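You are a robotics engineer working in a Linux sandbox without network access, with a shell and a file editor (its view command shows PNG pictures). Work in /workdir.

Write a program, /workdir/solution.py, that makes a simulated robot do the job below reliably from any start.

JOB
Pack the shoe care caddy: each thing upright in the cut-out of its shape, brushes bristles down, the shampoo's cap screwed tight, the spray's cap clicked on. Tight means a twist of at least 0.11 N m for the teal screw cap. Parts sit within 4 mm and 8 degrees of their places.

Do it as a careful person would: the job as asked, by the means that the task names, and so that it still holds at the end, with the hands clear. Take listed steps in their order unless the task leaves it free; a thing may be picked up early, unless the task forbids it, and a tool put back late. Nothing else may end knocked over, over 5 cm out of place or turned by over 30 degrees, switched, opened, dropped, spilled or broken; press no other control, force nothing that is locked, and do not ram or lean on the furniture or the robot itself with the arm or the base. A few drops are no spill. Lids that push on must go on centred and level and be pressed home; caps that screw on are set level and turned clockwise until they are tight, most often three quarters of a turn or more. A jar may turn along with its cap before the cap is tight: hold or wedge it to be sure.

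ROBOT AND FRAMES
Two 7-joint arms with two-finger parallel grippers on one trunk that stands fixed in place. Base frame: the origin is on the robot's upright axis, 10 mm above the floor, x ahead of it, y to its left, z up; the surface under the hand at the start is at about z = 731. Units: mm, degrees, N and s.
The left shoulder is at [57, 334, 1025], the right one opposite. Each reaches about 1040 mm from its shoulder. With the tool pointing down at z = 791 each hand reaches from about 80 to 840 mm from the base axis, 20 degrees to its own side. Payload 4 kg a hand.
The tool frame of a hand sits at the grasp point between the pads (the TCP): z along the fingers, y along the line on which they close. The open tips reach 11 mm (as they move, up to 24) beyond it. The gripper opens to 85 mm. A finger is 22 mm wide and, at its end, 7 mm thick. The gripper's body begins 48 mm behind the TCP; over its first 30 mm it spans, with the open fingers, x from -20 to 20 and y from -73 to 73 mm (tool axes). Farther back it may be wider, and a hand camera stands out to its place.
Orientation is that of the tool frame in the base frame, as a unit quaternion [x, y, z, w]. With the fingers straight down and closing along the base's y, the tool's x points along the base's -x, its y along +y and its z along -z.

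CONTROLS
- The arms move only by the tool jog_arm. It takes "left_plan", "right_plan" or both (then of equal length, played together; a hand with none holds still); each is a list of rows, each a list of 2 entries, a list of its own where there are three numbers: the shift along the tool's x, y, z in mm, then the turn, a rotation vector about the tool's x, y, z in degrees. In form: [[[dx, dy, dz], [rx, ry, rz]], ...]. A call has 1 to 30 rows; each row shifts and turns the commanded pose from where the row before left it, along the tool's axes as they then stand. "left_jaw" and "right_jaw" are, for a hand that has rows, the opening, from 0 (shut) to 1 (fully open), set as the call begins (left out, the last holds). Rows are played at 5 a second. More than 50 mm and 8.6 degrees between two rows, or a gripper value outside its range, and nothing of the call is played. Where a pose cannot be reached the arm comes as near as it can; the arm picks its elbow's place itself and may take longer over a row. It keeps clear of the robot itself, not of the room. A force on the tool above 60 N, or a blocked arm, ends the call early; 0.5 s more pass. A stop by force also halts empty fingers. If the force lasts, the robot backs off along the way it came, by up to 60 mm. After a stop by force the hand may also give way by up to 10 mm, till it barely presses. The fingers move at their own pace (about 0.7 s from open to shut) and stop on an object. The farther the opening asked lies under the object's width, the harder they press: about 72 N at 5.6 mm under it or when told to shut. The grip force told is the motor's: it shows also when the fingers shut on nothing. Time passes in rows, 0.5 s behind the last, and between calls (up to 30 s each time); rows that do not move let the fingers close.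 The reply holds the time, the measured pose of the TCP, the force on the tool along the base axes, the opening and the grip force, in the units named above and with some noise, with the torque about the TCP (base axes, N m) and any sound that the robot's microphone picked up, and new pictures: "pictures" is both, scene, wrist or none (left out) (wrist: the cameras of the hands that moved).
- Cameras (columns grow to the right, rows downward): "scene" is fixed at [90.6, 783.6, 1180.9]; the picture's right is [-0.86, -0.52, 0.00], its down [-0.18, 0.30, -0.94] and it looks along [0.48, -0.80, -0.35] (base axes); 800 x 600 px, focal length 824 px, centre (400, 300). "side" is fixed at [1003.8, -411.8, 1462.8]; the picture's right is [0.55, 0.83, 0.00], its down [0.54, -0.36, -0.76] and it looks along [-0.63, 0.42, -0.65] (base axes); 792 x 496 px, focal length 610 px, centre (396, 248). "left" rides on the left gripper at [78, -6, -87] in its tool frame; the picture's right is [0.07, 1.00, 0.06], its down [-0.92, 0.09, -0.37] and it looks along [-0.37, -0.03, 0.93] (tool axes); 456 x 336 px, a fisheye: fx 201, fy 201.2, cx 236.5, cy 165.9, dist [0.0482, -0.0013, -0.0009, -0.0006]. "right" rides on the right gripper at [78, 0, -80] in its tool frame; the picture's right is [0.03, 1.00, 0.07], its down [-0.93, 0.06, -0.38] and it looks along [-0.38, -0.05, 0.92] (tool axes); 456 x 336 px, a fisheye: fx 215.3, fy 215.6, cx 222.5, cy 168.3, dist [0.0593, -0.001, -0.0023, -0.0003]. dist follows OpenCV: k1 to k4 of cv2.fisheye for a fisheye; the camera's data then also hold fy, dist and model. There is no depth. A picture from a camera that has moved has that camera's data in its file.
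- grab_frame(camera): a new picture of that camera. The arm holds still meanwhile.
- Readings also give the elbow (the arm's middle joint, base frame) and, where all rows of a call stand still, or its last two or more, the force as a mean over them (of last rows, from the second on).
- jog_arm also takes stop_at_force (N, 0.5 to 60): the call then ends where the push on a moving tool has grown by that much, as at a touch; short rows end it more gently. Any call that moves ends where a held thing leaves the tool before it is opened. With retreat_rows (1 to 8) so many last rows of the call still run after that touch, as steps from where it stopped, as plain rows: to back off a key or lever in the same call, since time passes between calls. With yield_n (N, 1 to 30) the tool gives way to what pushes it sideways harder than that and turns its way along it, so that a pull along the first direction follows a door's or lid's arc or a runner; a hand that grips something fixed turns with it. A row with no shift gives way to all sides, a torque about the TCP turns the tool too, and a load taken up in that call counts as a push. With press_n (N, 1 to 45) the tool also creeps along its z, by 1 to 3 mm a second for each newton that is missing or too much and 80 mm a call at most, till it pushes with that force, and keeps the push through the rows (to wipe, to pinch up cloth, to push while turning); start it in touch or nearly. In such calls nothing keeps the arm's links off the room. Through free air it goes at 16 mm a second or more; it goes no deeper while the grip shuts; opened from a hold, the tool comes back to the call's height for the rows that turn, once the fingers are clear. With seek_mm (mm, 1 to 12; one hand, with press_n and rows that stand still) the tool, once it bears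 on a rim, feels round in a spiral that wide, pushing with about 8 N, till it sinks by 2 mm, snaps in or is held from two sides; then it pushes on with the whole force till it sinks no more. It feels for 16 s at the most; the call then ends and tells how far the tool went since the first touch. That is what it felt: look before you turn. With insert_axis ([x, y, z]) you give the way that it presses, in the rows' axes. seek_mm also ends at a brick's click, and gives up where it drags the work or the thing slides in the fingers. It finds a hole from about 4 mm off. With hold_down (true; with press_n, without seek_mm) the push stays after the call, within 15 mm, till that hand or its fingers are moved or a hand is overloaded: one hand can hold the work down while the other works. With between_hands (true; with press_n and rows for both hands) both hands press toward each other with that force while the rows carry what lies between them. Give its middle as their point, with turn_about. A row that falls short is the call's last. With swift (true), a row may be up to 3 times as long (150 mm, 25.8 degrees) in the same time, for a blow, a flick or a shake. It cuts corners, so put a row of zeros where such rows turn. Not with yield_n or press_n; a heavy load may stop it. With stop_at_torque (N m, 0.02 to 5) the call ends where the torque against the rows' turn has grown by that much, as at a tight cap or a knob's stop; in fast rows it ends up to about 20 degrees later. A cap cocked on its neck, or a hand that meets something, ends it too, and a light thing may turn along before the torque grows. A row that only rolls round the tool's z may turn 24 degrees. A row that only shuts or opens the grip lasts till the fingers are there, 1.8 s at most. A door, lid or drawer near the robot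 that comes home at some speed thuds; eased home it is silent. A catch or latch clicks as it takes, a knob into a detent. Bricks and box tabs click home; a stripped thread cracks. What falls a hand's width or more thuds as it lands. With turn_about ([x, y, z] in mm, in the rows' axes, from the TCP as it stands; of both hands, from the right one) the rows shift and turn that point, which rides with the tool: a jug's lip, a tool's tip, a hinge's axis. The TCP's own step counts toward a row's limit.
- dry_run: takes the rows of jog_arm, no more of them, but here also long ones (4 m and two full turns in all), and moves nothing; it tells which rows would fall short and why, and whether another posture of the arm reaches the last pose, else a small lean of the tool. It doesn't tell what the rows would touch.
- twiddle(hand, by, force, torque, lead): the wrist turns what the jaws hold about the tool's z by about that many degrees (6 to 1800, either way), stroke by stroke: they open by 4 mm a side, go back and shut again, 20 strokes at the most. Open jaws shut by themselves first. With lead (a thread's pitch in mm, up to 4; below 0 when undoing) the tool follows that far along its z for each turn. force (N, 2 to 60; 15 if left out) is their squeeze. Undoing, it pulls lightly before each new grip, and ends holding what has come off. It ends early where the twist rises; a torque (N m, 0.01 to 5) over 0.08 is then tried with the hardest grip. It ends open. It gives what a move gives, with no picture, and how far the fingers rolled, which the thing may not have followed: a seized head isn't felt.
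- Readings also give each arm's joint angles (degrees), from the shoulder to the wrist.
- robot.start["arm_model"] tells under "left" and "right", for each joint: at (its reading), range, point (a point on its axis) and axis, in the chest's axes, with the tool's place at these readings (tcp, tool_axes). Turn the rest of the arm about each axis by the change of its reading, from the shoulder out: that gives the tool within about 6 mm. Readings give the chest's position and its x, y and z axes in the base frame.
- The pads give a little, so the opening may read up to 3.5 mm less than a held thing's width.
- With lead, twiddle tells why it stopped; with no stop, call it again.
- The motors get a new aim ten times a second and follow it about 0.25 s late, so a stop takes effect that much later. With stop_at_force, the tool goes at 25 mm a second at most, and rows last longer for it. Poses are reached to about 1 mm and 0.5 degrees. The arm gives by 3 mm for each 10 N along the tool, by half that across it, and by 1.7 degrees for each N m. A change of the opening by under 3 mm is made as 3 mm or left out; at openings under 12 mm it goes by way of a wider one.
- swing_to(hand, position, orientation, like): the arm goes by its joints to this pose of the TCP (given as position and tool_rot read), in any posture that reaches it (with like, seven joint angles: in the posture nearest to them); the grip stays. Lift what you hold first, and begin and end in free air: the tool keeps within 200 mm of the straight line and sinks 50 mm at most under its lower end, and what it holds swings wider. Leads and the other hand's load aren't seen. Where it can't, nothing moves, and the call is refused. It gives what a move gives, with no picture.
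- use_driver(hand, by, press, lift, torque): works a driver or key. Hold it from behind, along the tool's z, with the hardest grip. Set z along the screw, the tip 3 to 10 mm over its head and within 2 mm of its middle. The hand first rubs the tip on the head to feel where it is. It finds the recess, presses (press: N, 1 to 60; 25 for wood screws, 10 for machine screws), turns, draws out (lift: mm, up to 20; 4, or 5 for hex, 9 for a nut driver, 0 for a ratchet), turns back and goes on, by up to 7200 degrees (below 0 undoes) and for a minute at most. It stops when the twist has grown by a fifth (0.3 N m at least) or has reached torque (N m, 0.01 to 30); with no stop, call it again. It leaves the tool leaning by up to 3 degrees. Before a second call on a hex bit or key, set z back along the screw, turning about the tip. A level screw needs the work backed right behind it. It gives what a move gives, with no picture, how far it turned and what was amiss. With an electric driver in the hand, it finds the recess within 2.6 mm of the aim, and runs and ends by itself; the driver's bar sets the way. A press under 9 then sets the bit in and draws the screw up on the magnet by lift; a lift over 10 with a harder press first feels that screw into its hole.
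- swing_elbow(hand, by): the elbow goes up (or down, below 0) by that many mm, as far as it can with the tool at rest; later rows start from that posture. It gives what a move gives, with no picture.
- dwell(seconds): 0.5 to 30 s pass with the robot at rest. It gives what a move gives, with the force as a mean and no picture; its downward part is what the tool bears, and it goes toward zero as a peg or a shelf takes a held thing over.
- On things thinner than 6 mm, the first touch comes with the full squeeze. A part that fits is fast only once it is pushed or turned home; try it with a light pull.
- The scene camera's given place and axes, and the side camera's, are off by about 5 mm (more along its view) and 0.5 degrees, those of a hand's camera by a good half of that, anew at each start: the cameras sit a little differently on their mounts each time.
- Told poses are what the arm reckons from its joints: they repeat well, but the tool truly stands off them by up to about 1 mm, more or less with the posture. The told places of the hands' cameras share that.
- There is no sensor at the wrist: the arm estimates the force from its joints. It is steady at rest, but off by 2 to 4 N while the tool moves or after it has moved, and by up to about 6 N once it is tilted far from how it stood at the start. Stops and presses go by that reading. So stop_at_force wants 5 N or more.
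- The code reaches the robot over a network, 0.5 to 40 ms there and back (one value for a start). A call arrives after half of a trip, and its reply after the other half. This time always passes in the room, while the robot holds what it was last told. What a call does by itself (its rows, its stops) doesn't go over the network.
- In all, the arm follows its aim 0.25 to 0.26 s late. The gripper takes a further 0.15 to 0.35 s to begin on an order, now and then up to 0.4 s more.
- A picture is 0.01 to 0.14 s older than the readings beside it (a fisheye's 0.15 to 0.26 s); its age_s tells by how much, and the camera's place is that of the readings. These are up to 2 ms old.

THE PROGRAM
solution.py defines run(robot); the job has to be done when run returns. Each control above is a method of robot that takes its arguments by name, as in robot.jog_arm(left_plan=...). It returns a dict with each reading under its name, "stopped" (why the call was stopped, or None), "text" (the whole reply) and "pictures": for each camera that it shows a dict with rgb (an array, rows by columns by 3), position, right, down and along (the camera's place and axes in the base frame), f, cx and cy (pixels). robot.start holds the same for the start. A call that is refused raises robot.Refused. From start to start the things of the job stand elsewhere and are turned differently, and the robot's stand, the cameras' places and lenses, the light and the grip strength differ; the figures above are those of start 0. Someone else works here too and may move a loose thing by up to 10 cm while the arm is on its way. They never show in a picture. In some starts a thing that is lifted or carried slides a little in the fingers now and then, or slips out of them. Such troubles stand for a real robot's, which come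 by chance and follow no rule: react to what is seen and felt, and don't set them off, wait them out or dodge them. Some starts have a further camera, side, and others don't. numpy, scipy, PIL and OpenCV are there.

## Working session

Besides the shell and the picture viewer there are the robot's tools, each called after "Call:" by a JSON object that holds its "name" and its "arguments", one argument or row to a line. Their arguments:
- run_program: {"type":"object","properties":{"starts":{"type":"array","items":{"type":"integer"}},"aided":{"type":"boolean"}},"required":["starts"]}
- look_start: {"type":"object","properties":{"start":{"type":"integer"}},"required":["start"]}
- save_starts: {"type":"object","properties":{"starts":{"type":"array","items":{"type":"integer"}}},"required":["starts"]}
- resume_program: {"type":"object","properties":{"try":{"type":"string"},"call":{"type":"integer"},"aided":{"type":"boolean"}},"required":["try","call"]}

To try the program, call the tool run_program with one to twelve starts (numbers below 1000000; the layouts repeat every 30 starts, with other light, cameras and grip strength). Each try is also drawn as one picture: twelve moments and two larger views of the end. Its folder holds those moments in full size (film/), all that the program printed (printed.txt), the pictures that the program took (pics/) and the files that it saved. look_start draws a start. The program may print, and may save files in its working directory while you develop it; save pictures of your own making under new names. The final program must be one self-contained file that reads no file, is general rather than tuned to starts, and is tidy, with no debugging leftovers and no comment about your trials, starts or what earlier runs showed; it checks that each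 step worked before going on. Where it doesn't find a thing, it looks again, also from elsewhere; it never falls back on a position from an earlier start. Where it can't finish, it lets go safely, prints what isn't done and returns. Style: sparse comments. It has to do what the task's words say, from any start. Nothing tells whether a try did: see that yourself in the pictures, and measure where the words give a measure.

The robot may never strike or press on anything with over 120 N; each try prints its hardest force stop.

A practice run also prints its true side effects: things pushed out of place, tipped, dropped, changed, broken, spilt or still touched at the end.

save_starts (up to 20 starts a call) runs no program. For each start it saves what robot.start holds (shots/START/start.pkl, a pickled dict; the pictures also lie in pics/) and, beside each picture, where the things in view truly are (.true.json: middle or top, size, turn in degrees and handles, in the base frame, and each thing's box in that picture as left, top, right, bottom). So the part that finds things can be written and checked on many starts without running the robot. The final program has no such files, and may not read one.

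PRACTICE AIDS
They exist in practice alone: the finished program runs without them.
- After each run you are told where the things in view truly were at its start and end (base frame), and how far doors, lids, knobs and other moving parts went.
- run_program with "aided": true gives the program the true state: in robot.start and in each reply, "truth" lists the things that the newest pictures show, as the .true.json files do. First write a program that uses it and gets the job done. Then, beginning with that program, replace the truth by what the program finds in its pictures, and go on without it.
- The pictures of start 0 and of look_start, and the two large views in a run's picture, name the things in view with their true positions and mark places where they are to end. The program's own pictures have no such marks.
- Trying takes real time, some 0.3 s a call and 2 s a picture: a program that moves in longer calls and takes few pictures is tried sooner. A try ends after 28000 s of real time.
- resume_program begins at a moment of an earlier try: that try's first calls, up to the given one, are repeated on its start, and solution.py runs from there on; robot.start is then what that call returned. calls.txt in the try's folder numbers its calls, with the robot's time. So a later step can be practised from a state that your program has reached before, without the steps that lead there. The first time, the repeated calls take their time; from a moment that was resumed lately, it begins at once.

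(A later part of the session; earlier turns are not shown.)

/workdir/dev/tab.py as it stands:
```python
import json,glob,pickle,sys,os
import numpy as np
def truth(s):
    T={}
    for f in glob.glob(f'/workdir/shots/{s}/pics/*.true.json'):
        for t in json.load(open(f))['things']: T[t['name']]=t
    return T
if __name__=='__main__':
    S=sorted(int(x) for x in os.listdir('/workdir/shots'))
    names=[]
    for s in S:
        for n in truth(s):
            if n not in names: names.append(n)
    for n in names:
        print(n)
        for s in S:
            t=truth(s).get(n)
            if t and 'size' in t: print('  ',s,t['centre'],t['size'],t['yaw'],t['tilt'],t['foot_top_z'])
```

```bash
cd /workdir && cat dev/m4_things.py; cat dev/offline.py; cat /tmp/a.py
```

```text
# ---------------------------------------------------------------- things

@lru_cache(maxsize=None)
def shape_of(name, scale):
    return Shape(KINDS[name].parts, scale)


@lru_cache(maxsize=None)
def resting_sides(name):
    """Directions in the thing's own frame that can point down while it rests; the first is its foot."""
    kind = KINDS[name]
    sides = rim_points(kind.outline, 1000)[1] if len(kind.outline) <= 6 else ellipse(1, 1, 4 if kind.symmetry else 360)
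    return np.array([-UP, UP, *at_height(sides, 0)])


class Thing:
    def __init__(self, name, scale, pose):
        self.name, self.scale, self.pose = name, scale, pose
        self.kind, self.shape = KINDS[name], shape_of(name, scale)
        self.score, self.held = 0.0, False

    def at(self, pose):
        return Thing(self.name, self.scale, pose)

    @property
    def centre(self):
        return self.pose(self.shape.centre)

    @property
    def corners(self):
        return self.pose(self.shape.corners)

    @property
    def points(self):
        return self.pose(np.concatenate([self.shape.corners, self.shape.skin]))

    @property
    def flipped(self):
        return self.at(self.pose.turned(180 * self.pose.R[:, 1], self.centre))

    def hides(self, eye, points):
        hidden = norm(np.cross(unit(points - eye), self.centre - eye)) < self.shape.radius
        if hidden.any():
            hidden[hidden] = self.shape.first_hit(self.pose.inverse(eye), self.pose.inverse(points[hidden])) < 1
        return hidden

    def colour_match(self, views, others, shifts=np.zeros((1, 3))):
        """For each shift of the pose, the share of the visible surface that has the right colour."""
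        matched = total = 0
        for view in views:
            points, colours, weights = self.shape.surface(self.pose.inverse(view.pose.p))
            points = self.pose(points)
            weights = weights * view.sees(points, others)
            matched += likeness(sample(view.tone, view.project(points + shifts[:, None])), colours) @ weights
            total += weights.sum()
        return matched / max(total, 5)

    def unevenness(self, views, others):
        """Above 0 if the patches that should show a pattern do, below 0 if they are plain."""
        total = 0.0
        for view, (patch, normal) in product(views, self.kind.uneven):
            points = self.pose(patch)
            way = view.pose.p - points.mean(0)
            facing = dot(self.pose.R @ normal, unit(way))
            if facing > 0.3 and view.sees(points, others).all():
                shade, trend = np.log(sample(view.rgb, view.project(points))[:, 1] + 0.05), np.c_[patch, np.ones(len(patch))]
                spread = np.std(shade - trend @ np.linalg.lstsq(trend, shade, rcond=None)[0])
                total += (min(spread, 0.2) - 0.06) * (facing * 200 / norm(way)) ** 2
        return total

    def slide(self, views, others):
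        """Shifts the pose along its longest level axis, and across it, to where the colours match best."""
        spans = at_height((self.pose.R * np.ptp(self.shape.corners, axis=0)).T, 0)
        longest = spans[norm(spans).argmax()]
        for span in (0.4 * longest, 16 * unit(np.cross(longest, UP))):
            shifts = np.linspace(-span, span, 13)
            matches = self.colour_match(views, others, shifts) - norm(shifts) / 2000
            self.pose += shifts[matches.argmax()]
        return matches.max()

    def trace(self, view, reach, others):
        """Looks across the expected edges, within `reach` mm, for steps with the right colours."""
        points, across, inner, outer, weights = self.shape.contour(self.pose.inverse(view.pose.p))
        points, across = self.pose(points), across @ self.pose.R.T
        reach = max(round(2 * reach * view.picture['f'] / norm(self.centre - view.pose.p)) / 2, 1.5)
        pixels, offsets, span = view.profiles(points, across, reach)
        tone, light = sample(view.tone, pixels), sample(view.light, pixels)
        inside, outside = likeness(tone, inner[:, None]), likeness(tone, outer[:, None])
        outside[outer == GROUND] = 1 - 0.7 * inside[outer == GROUND]
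        strength = norm(slope(light))
        contrast = (strength / (light.mean(2) + 0.004) ** 0.55 / view.camera.grey.mean()) ** 2
        merit = contrast / (contrast + 0.005) * (0.15 + 0.85 * np.roll(inside, 3, 1) * np.roll(outside, -4, 1))
        offset, merit = best_peak(strength, merit * (1 - 0.3 * (offsets / reach) ** 2), offsets)
        return points, across, offset * span, merit, weights * view.sees(points, others) / 3, span

    def rate(self, views, others=()):
        """How well the pictures bear the pose out, from 0 to 1."""
        _, _, misses, merit, weights, span = map(np.concatenate, zip(*[self.trace(v, 2.0, others) for v in views]))
        edges = (merit * np.exp(-misses ** 2 / (span ** 2 + 1))) @ weights / max(weights.sum(), 5)
        self.score = float(np.sqrt(edges * self.colour_match(views, others)[0]))
        return self.score

    def fit(self, views, reaches, others=(), slack=(50, 50, 50, 50, 50, 50), axes=np.eye(3)):
        """Moves the pose onto the edges; slack is how far it may well be off along and about the axes."""
        prior = np.kron(np.eye(2), axes.T) / np.array(slack)[:, None]
        first_centre, first_turn = self.centre, self.pose.R
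        for reach in reaches:
            found = map(np.concatenate, zip(*[self.trace(view, reach, others) for view in views]))
            points, across, misses, merit, weights, span = found
            strayed = np.r_[self.centre - first_centre, turn_of(self.pose.R @ first_turn.T)]
            damping = np.diag([3 / reach] * 3 + [1.5 / reach] * 3)
            no_spin = np.r_[0, 0, 0, self.pose.R[:, 2]] * (self.kind.symmetry == 0)
            step = robust_step(rigid_rows(points, across, self.centre), misses, merit * weights / 4,
                               np.maximum(0.3 * span + 0.15, reach / 4), np.vstack([prior, damping, no_spin]),
                               np.r_[-prior @ strayed, np.zeros(7)])
            self.pose = self.pose.turned(step[3:], self.centre) + step[:3]
        return self


class Scene:
    """What is known of the work place."""

    def __init__(self, caddy, views):
        self.caddy, self.things, self.clutter = caddy, {}, np.zeros((0, 3))
        self.capped = set()
        self.find_board(views)

    @property
    def scale(self):
        return self.caddy.scale

    def find_board(self, views):
        frame = Pose(at_height(self.caddy.pose.p, self.caddy.foot), np.eye(3))
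        plan = Plan(frame, (192, 256), 5.0)
        edges = plan.mean_edges(views, 0.03)
        yaw = plan.match(edges, [BOARD], range(0, 180, 2), self.scale * np.linspace(0.92, 1.08, 7))[2]
        sizes = self.scale * np.array(list(product(np.linspace(0.9, 1.1, 11), repeat=2)))
        fits = [plan.match(edges, [BOARD * size], yaw + np.arange(-2, 3)) for size in sizes]
        best = np.argmax([fit[0] for fit in fits])
        self.board = Pose(frame(at_height(fits[best][1], 0)), rz(fits[best][2]))
        self.board_half = BOARD[0] * sizes[best]

    def off_board(self, points):
        return (np.abs(self.board.inverse(points)[..., :2]) - self.board_half).max(-1)

    def off_caddy(self, points):
        return (np.abs(self.caddy.pose.inverse(points)[..., :2]) - CADDY_RIM[0] * self.scale).max(-1)

    def ground(self, points):
        level = self.board.p[2] - BOARD_THICKNESS * self.scale * (self.off_board(points) > 0)
        return np.where(self.off_caddy(points) < 0, self.caddy.pose.p[2], level)

    def around(self, name):
        return [self.caddy, *(other for other in self.things.values() if other.name != name)]

    def goal(self, name):
        if name not in HOSTS:
            return self.caddy.seat(name)
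        return Pose(self.things[HOSTS[name]].pose(UP * CAP_SEATS[name] * self.scale), self.caddy.pose.R)

    def in_place(self, thing, rise=0.0):
        """Whether the thing sits at its goal, or up to `rise` above it."""
        miss, symmetry = self.goal(thing.name).inverse @ thing.pose, thing.kind.symmetry
        askew = abs(wrap(heading(miss.R[:, 0]), symmetry)) if symmetry > 60 else 0
        return norm(miss(thing.shape.centre)[:2]) < 3.5 and -4 < miss.p[2] < 3.5 + rise and miss.tilt < 7 and askew < 7

    def follow_caddy(self, views, guess=None):
        """Fits the caddy's pose anew, and moves what it carries along; false if it isn't there."""
        before, things = self.caddy.pose, list(self.things.values())
        riders = {thing: before.inverse @ thing.pose for thing in things
                  if self.off_caddy(thing.centre) < 0 and not thing.held}

        def put(pose):
            self.caddy.pose = pose
            for thing, seat in riders.items():
                thing.pose = pose @ seat

        put(guess or before)
        reaches = (8, 5, 3, 2, 1.5) if guess else (3, 2, 1.5)
        found = self.caddy.refit(views, reaches, things, {thing.name for thing in riders}) > 0.7
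        put(self.caddy.pose if found else before)
        return found

    def find_clutter(self, views):
        """Points beside the board that look colourful in nearly every picture."""
        points = Plan(self.board, np.ceil((self.board_half + 230) / 4).astype(int), 8.0).points
        points = (points[self.off_board(points) > 12][:, None] + UP * np.arange(0, 320, 10.0)[:, None]).reshape(-1, 3)
        colourful, plain = np.zeros((2, len(points)))
        for view in views:
            mask = (norm(view.tone[..., :2]) > 0.075).astype(np.float32)
            for thing in self.things.values():
                outline = cv2.convexHull(view.project(thing.corners).round().astype(np.int32))
                cv2.polylines(cv2.fillConvexPoly(mask, outline, 0), [outline], True, 0, 5)
            pixels = view.project(points)
            seen, shown = sample(view.open_view, pixels), sample(mask, pixels)
            colourful, plain = colourful + seen * shown, plain + seen * (1 - shown)
            points, colourful, plain = (values[plain < 2.5] for values in (points, colourful, plain))
        points = points[colourful > 3.5 + 4 * plain]
        _, column, filled = np.unique(points[:, :2], axis=0, return_inverse=True, return_counts=True)
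        self.clutter = points[filled[column] * 35 > points[:, 2] - self.board.p[2]]

    def best_views(self, point, views, count, others=()):
        """Near pictures that show the point from different sides."""
        probes = point + 25 * np.concatenate([np.eye(3), -np.eye(3)[:2]])
        worth = np.array([view.sees(probes, others).mean() ** 3 / norm(view.pose.p - point) for view in views])
        ways, chosen = np.array([view.pose.p - point for view in views]), []
        while len(chosen) < count and worth.max() > 1e-4:
            best = worth.argmax()
            chosen.append(views[best])
            worth *= np.clip(angle_between(ways, ways[best]) / 40, 0.25, 1)
            worth[best] = 0
        return chosen

    def spots(self, name, views, count):
        """Places where the thing's colours show in all the pictures at once."""
        plan = Plan(self.board, np.ceil((self.board_half + 130) / 3).astype(int), 6.0)
        heights = np.arange(9, max(KINDS[name].mark[1], 20) + 12, 9) * self.scale
        points = at_height(plan.points, self.ground(plan.points))[:, :, None] + UP * heights[:, None]
        total, weight = np.zeros((2, *points.shape[:3]))
        for view in views:
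            pixels = view.project(points)
            trust = sample(view.open_view, pixels) * (300 / norm(points - view.pose.p)) ** 2
            mask = np.max([likeness(view.tone, COLOUR_INDEX[colour]) for colour in KINDS[name].mark[0]], axis=0)
            total, weight = total + trust * sample(mask, pixels), weight + trust
        votes = (total / (weight + 0.3)) ** 2
        votes = ndimage.gaussian_filter(votes, (1.5, 1.5, 0.7)) - 0.7 * ndimage.gaussian_filter(votes, (7, 7, 0.7))
        best, found = votes.max(2) * (1 - ramp(self.off_board(plan.points), 0, 250)), []
        while len(found) < count and best.max() > 0.03:
            cell = np.unravel_index(best.argmax(), best.shape)
            found.append(points[cell][votes[cell].argmax()])
            best[norm(plan.points - plan.points[cell]) < 45] = 0
        return found

    def rest(self, thing):
        """The thing laid flat on the side that is nearest to being down."""
        sides = resting_sides(thing.name) @ thing.pose.R.T
        tip = swing(sides[sides[:, 2].argmin()], -UP)
        return thing.at(thing.pose.turned(tip, thing.centre)), norm(tip)

    def settle(self, thing, views, reaches=(6, 6, 4, 3, 2)):
        """The pose after a free fit, or level on the ground where the pictures allow that as well."""
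        others = self.around(thing.name)
        free = thing.at(thing.pose).fit(views, reaches, others)
        level, tip = self.rest(free)
        free.rate(views, others)
        if tip > 14:
            return free
        drop = self.ground(level.centre) - level.corners[:, 2].min()
        level.pose += UP * drop * (abs(drop) < 5)
        level.fit(views, (3, 2), others, (50, 50, 0.3, 0.01, 0.01, 50)).rate(views, others)
        return level if level.score > free.score - 0.05 else free

    def guesses(self, name, spot):
        kind, sides = KINDS[name], resting_sides(name)
        distinct = 2 + max((len(sides) - 2) * kind.symmetry // 360, 1)
        for side in sides[:distinct]:
            group = []
            for yaw in range(0, (kind.symmetry or 1) if side[2] else 360, 20):
                R = rz(yaw) @ (turn([180, 0, 0]) if side[2] > 0 else turn(swing(side, -UP)))
                thing = Thing(name, self.scale, Pose(spot - R[:, 2] * kind.mark[1] * self.scale, R))
                thing.pose += UP * (self.ground(thing.centre) - thing.corners[:, 2].min())
                group.append(thing)
            yield group

    def identify(self, name, spot, views):
        """The pose near a spot that best explains the pictures."""
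        others = self.around(name)
        views, found = self.best_views(spot, views, 5, others), []
        for group in self.guesses(name, spot) if views else ():
            matches = np.array([thing.slide(views[:3], others) for thing in group])
            tried = [group[i] for i in np.argsort(-matches)[:4] if matches[i] > 0.2]
            for thing in tried:
                thing.fit(views[:3], (12, 9, 6, 4), others, (50, 50, 8, 8, 8, 50)).rate(views[:3], others)
            if tried:
                found.append(self.settle(max(tried, key=lambda thing: thing.score), views))
                if found[0].score > 0.68 and found[0].pose.tilt < 1:
                    break
        return max(found, key=self.belief, default=None)

    def belief(self, thing):
        """The score, less what speaks against the pose."""
        lift = thing.corners[:, 2].min() - self.ground(thing.corners).min()
        sink = 18 if self.off_caddy(thing.centre) < 0 else 7
        afloat = 0 if thing.name in HOSTS and lift > 60 else over(lift, 17) + over(-lift, sink)
        joined = [{cap, HOSTS[cap]} for cap in self.capped]
        clash = max((other.shape.holds(other.pose.inverse(thing.pose(thing.shape.skin)), 1).mean()
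                     for other in self.around(thing.name)[1:] if {thing.name, other.name} not in joined), default=0)
        return (thing.score - 0.04 * (thing.pose.tilt > 45) - 0.03 * (thing.pose.tilt > 135) - clash
                - over(self.off_board(thing.centre), 40) / 800 - afloat / 60)

    def search(self, name, views, rejected=()):
        found = []
        for spot in self.spots(name, views, 8):
            thing = self.identify(name, spot, views)
            if thing and all(norm(thing.centre - other.centre) > 20 for other in rejected):
                found.append(thing)
                if self.belief(thing) > 0.68:
                    break
        return max(found, key=self.belief, default=None)

    def right_way(self, thing, views):
        """Settles which end is the top, where the outline leaves that open."""
        flipped, others = thing.flipped, self.around(thing.name)
        if thing.kind.uneven or thing.name == 'eraser':
            gain = flipped.unevenness(views, others) - thing.unevenness(views, others)
            if gain > 0.03 * thing.pose.R[2, 2]:
                thing.pose = flipped.pose
        return thing
from replay import *
from tab import truth
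class FakeRobot:
    def __init__(s,st): s.start=pickle.load(open(f'shots/{st}/start.pkl','rb'))
CUT={'shampoo':(-92,52,1,0),'spray can':(-18,52,1,0),'whitener stick':(42,52,1,0),'lace packet':(100,52,1,0),'oval brush':(-78,0,1,0),'eraser':(14,-4,1,0),'sole brush':(-60,-54,1,0),'wax tin':(92,-38,1,0)}
def scene_of(layout):
    f=[g for g in glob.glob('dev/scenes/*.pkl') if int(os.path.basename(g)[:-4])%30==layout]
    sc=Scene.__new__(Scene)
    if f:
        d=pickle.load(open(f[0],'rb')); sc.caddy=Caddy(Pose(*d['cad'][:2]),d['cad'][2]); sc.caddy.cutouts=d['cad'][3]
        sc.board=Pose(*d['board'][:2]); sc.board_half=d['board'][2]; sc.clutter=d['clutter']
        sc.things={n:Thing(n,sc.scale,Pose(*v)) for n,v in d['things'].items()}
    else:
        T=truth(layout); c=T['shoe care caddy']; b=T['care kit work board']; s=(c['size'][0]+c['size'][1])/470; z=c['foot_top_z'][0]
        sc.caddy=Caddy(Pose(np.r_[c['centre'][:2],z+26*s],rz(c['yaw'])),s); sc.caddy.cutouts={k:np.array(v,float) for k,v in CUT.items()}
        sc.board=Pose(np.r_[b['centre'][:2],z],rz(b['yaw'])); sc.board_half=np.array(b['size'][:2])/2; sc.clutter=np.zeros((0,3))
        sc.things={n:Thing(n,s,true_pose(T,n)[0]) for n in KINDS if TN[n] in T}
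    return sc,Rig(FakeRobot(layout))
import sys; sys.path.insert(0,'/workdir/dev')
from offline import *
sc,rig=scene_of(11); sc.capped=set(); name='oval brush'; th=sc.things[name]
t=time.time(); m=Planner(sc,rig.arms,name).drag(th); print('drag',time.time()-t,m and (m.cost,m.end.p-m.start.p,(m.start@m.grasp.pose).p,lean_and_yaw((m.start@m.grasp.pose).R)))
if m:
    th.pose=m.end; m=Planner(sc,rig.arms,name).add_goal().choose(th.pose); print(m.cost,m.grasp.width)
def show(P,pose):
    t=time.time(); r=P.add_stands(pose,pose.tilt-40).handover(pose)
    print('  %.1fs'%(time.time()-t),r and [(m.arm.side,m.grasp.pose.p.round(),m.grasp.pose.R[:,2].round(2),round(m.grasp.width),round(m.grasp.cost,1),round(m.end.tilt)) for m in r])
show(Planner(sc,rig.arms,name),th.pose)
sc,rig=scene_of(20); sc.capped=set()
for name in ('oval brush','sole brush','eraser','wax tin','screw cap','spray cap','lace packet'):
  th=sc.things[name]; P0=th.pose
  for a in (90,180):
    th.pose=P0; th.pose=P0.turned(a*P0.R[:,0],th.centre); th.pose+=UP*(sc.board.p[2]-th.corners[:,2].min())
    print(name,a,'%.1f'%Planner(sc,rig.arms,name).add_goal().choose(th.pose).cost,end=''); show(Planner(sc,rig.arms,name),th.pose)
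  th.pose=P0
```

Call:
{"name": "run_program", "arguments": {
  "starts": [10,3],
  "aided": true
}}

```text
start 10: the program ran to its end; ended at 1172 s after 582 calls; force stops 0; side effects: none; picture: runs/019_start10/film.png
truly, at the start (base frame, mm): shoe care caddy middle [576.0, -78.0, 733.0], turned -89.0 degrees; shoe shampoo bottle middle [680.0, 118.0, 768.0], turned -152.0 degrees; rain guard spray can middle [367.0, -257.0, 775.0], turned -113.0 degrees; whitener stick middle [360.0, 190.0, 757.0], turned -148.0 degrees; red lace packet middle [596.0, -370.0, 747.0], turned -98.0 degrees; long sole brush middle [422.0, -100.0, 737.0], turned 59.0 degrees; oval soft brush middle [500.0, 119.0, 737.0], turned -17.0 degrees; yellow suede eraser middle [657.0, -259.0, 736.0], turned -31.0 degrees; leather wax tin middle [494.0, 278.0, 734.0], turned -43.0 degrees; teal screw cap middle [711.0, -32.0, 720.0], turned -98.0 degrees; white spray cap middle [460.0, -360.0, 734.0], turned 105.0 degrees; dish soap flip lid middle [747.0, 412.0, 967.0], turned to 88.0 degrees (shut 0.0, open 150.0); green brush pot middle [629.0, 385.0, 748.0], turned 61.0 degrees; care kit work board middle [512.0, -73.0, 714.0], turned -90.0 degrees; dish soap bottle middle [766.0, 419.0, 828.0], turned -158.0 degrees; red brush pot middle [633.0, 488.0, 748.0], turned 90.0 degrees
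truly, at the end (base frame, mm): shoe care caddy middle [576.0, -78.0, 733.0], turned -89.0 degrees; shoe shampoo bottle middle [625.0, 12.0, 780.0], turned -92.0 degrees; rain guard spray can middle [626.0, -59.0, 787.0], turned -112.0 degrees; whitener stick middle [627.0, -117.0, 769.0], turned -149.0 degrees; red lace packet middle [628.0, -175.0, 758.0], turned -89.0 degrees; long sole brush middle [523.0, -20.0, 749.0], turned 91.0 degrees; oval soft brush middle [575.0, -2.0, 749.0], turned -89.0 degrees; yellow suede eraser middle [572.0, -92.0, 748.0], turned -89.0 degrees; leather wax tin middle [540.0, -167.0, 746.0], turned -42.0 degrees; teal screw cap middle [625.0, 12.0, 826.0], turned -111.0 degrees; white spray cap middle [626.0, -59.0, 834.0], turned 106.0 degrees; red brush pot middle [633.0, 488.0, 748.0], turned 90.0 degrees; dish soap flip lid middle [747.0, 412.0, 967.0], turned to 88.0 degrees (shut 0.0, open 150.0); green brush pot middle [629.0, 385.0, 748.0], turned 61.0 degrees; dish soap bottle middle [766.0, 419.0, 828.0], turned -158.0 degrees
truly, parts that move: dish soap flip lid turns from 0 (shut) to 150 (open) degrees: 88 at the start, 88 to 88 on the way, 88 at the end; white left trainer tongue turns from 0 (shut) to 150 (open) degrees: 45.9 at the start, 45.9 to 45.9 on the way, 45.9 at the end
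calls 582 t 1172 real 1271 cpu 68 |  stick gap 12 | make_room screw cap | heard: snap | twist 0.09 | twist 0.33 | The caddy is packed and both caps are on.

start 3: the program ran to its end; ended at 903 s after 439 calls; force stops 0; side effects: none; picture: runs/019_start3/film.png
truly, at the start (base frame, mm): shoe care caddy middle [669.0, -21.0, 775.0], turned -87.0 degrees; shoe shampoo bottle middle [426.0, 217.0, 812.0], turned -104.0 degrees; rain guard spray can middle [704.0, -257.0, 820.0], turned -15.0 degrees; whitener stick middle [686.0, 177.0, 801.0], turned 101.0 degrees; red lace packet middle [495.0, -327.0, 789.0], turned -159.0 degrees; long sole brush middle [662.0, -400.0, 779.0], turned 156.0 degrees; oval soft brush middle [558.0, 339.0, 779.0], turned -87.0 degrees; yellow suede eraser middle [481.0, -169.0, 778.0], turned -147.0 degrees; leather wax tin middle [633.0, 163.0, 776.0], turned 155.0 degrees; teal screw cap middle [491.0, 126.0, 770.0], turned -167.0 degrees; white spray cap middle [541.0, -404.0, 776.0], turned -74.0 degrees; care kit work board middle [608.0, -23.0, 754.0], turned -87.0 degrees
truly, at the end (base frame, mm): shoe care caddy middle [669.0, -21.0, 775.0], turned -88.0 degrees; shoe shampoo bottle middle [718.0, 76.0, 824.0], turned -90.0 degrees; rain guard spray can middle [722.0, 0.0, 832.0], turned 139.0 degrees; whitener stick middle [724.0, -61.0, 813.0], turned 92.0 degrees; red lace packet middle [726.0, -122.0, 802.0], turned -178.0 degrees; long sole brush middle [611.0, 39.0, 791.0], turned 93.0 degrees; oval soft brush middle [666.0, 60.0, 791.0], turned -87.0 degrees; yellow suede eraser middle [665.0, -35.0, 790.0], turned -88.0 degrees; leather wax tin middle [633.0, -117.0, 788.0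], turned 113.0 degrees; teal screw cap middle [718.0, 76.0, 873.0], turned -178.0 degrees; white spray cap middle [722.0, 0.0, 882.0], turned 18.0 degrees; red brush pot middle [682.0, 556.0, 790.0], turned 95.0 degrees; green brush pot middle [767.0, 485.0, 790.0], turned 42.0 degrees; dish soap flip lid middle [873.0, 478.0, 1007.0], turned to 88.0 degrees (shut 0.0, open 150.0)
truly, parts that move: dish soap flip lid turns from 0 (shut) to 150 (open) degrees: 88 at the start, 88 to 88 on the way, 88 at the end; white left trainer tongue turns from 0 (shut) to 150 (open) degrees: 45.8 at the start, 45.8 to 45.8 on the way, 45.8 at the end
calls 439 t 903 real 965 cpu 42 | slid hampoo 5 | twist 0.00 | twist 0.01 | twist 0.56 | press home | heard: snap | The caddy is packed and both caps are on.
```

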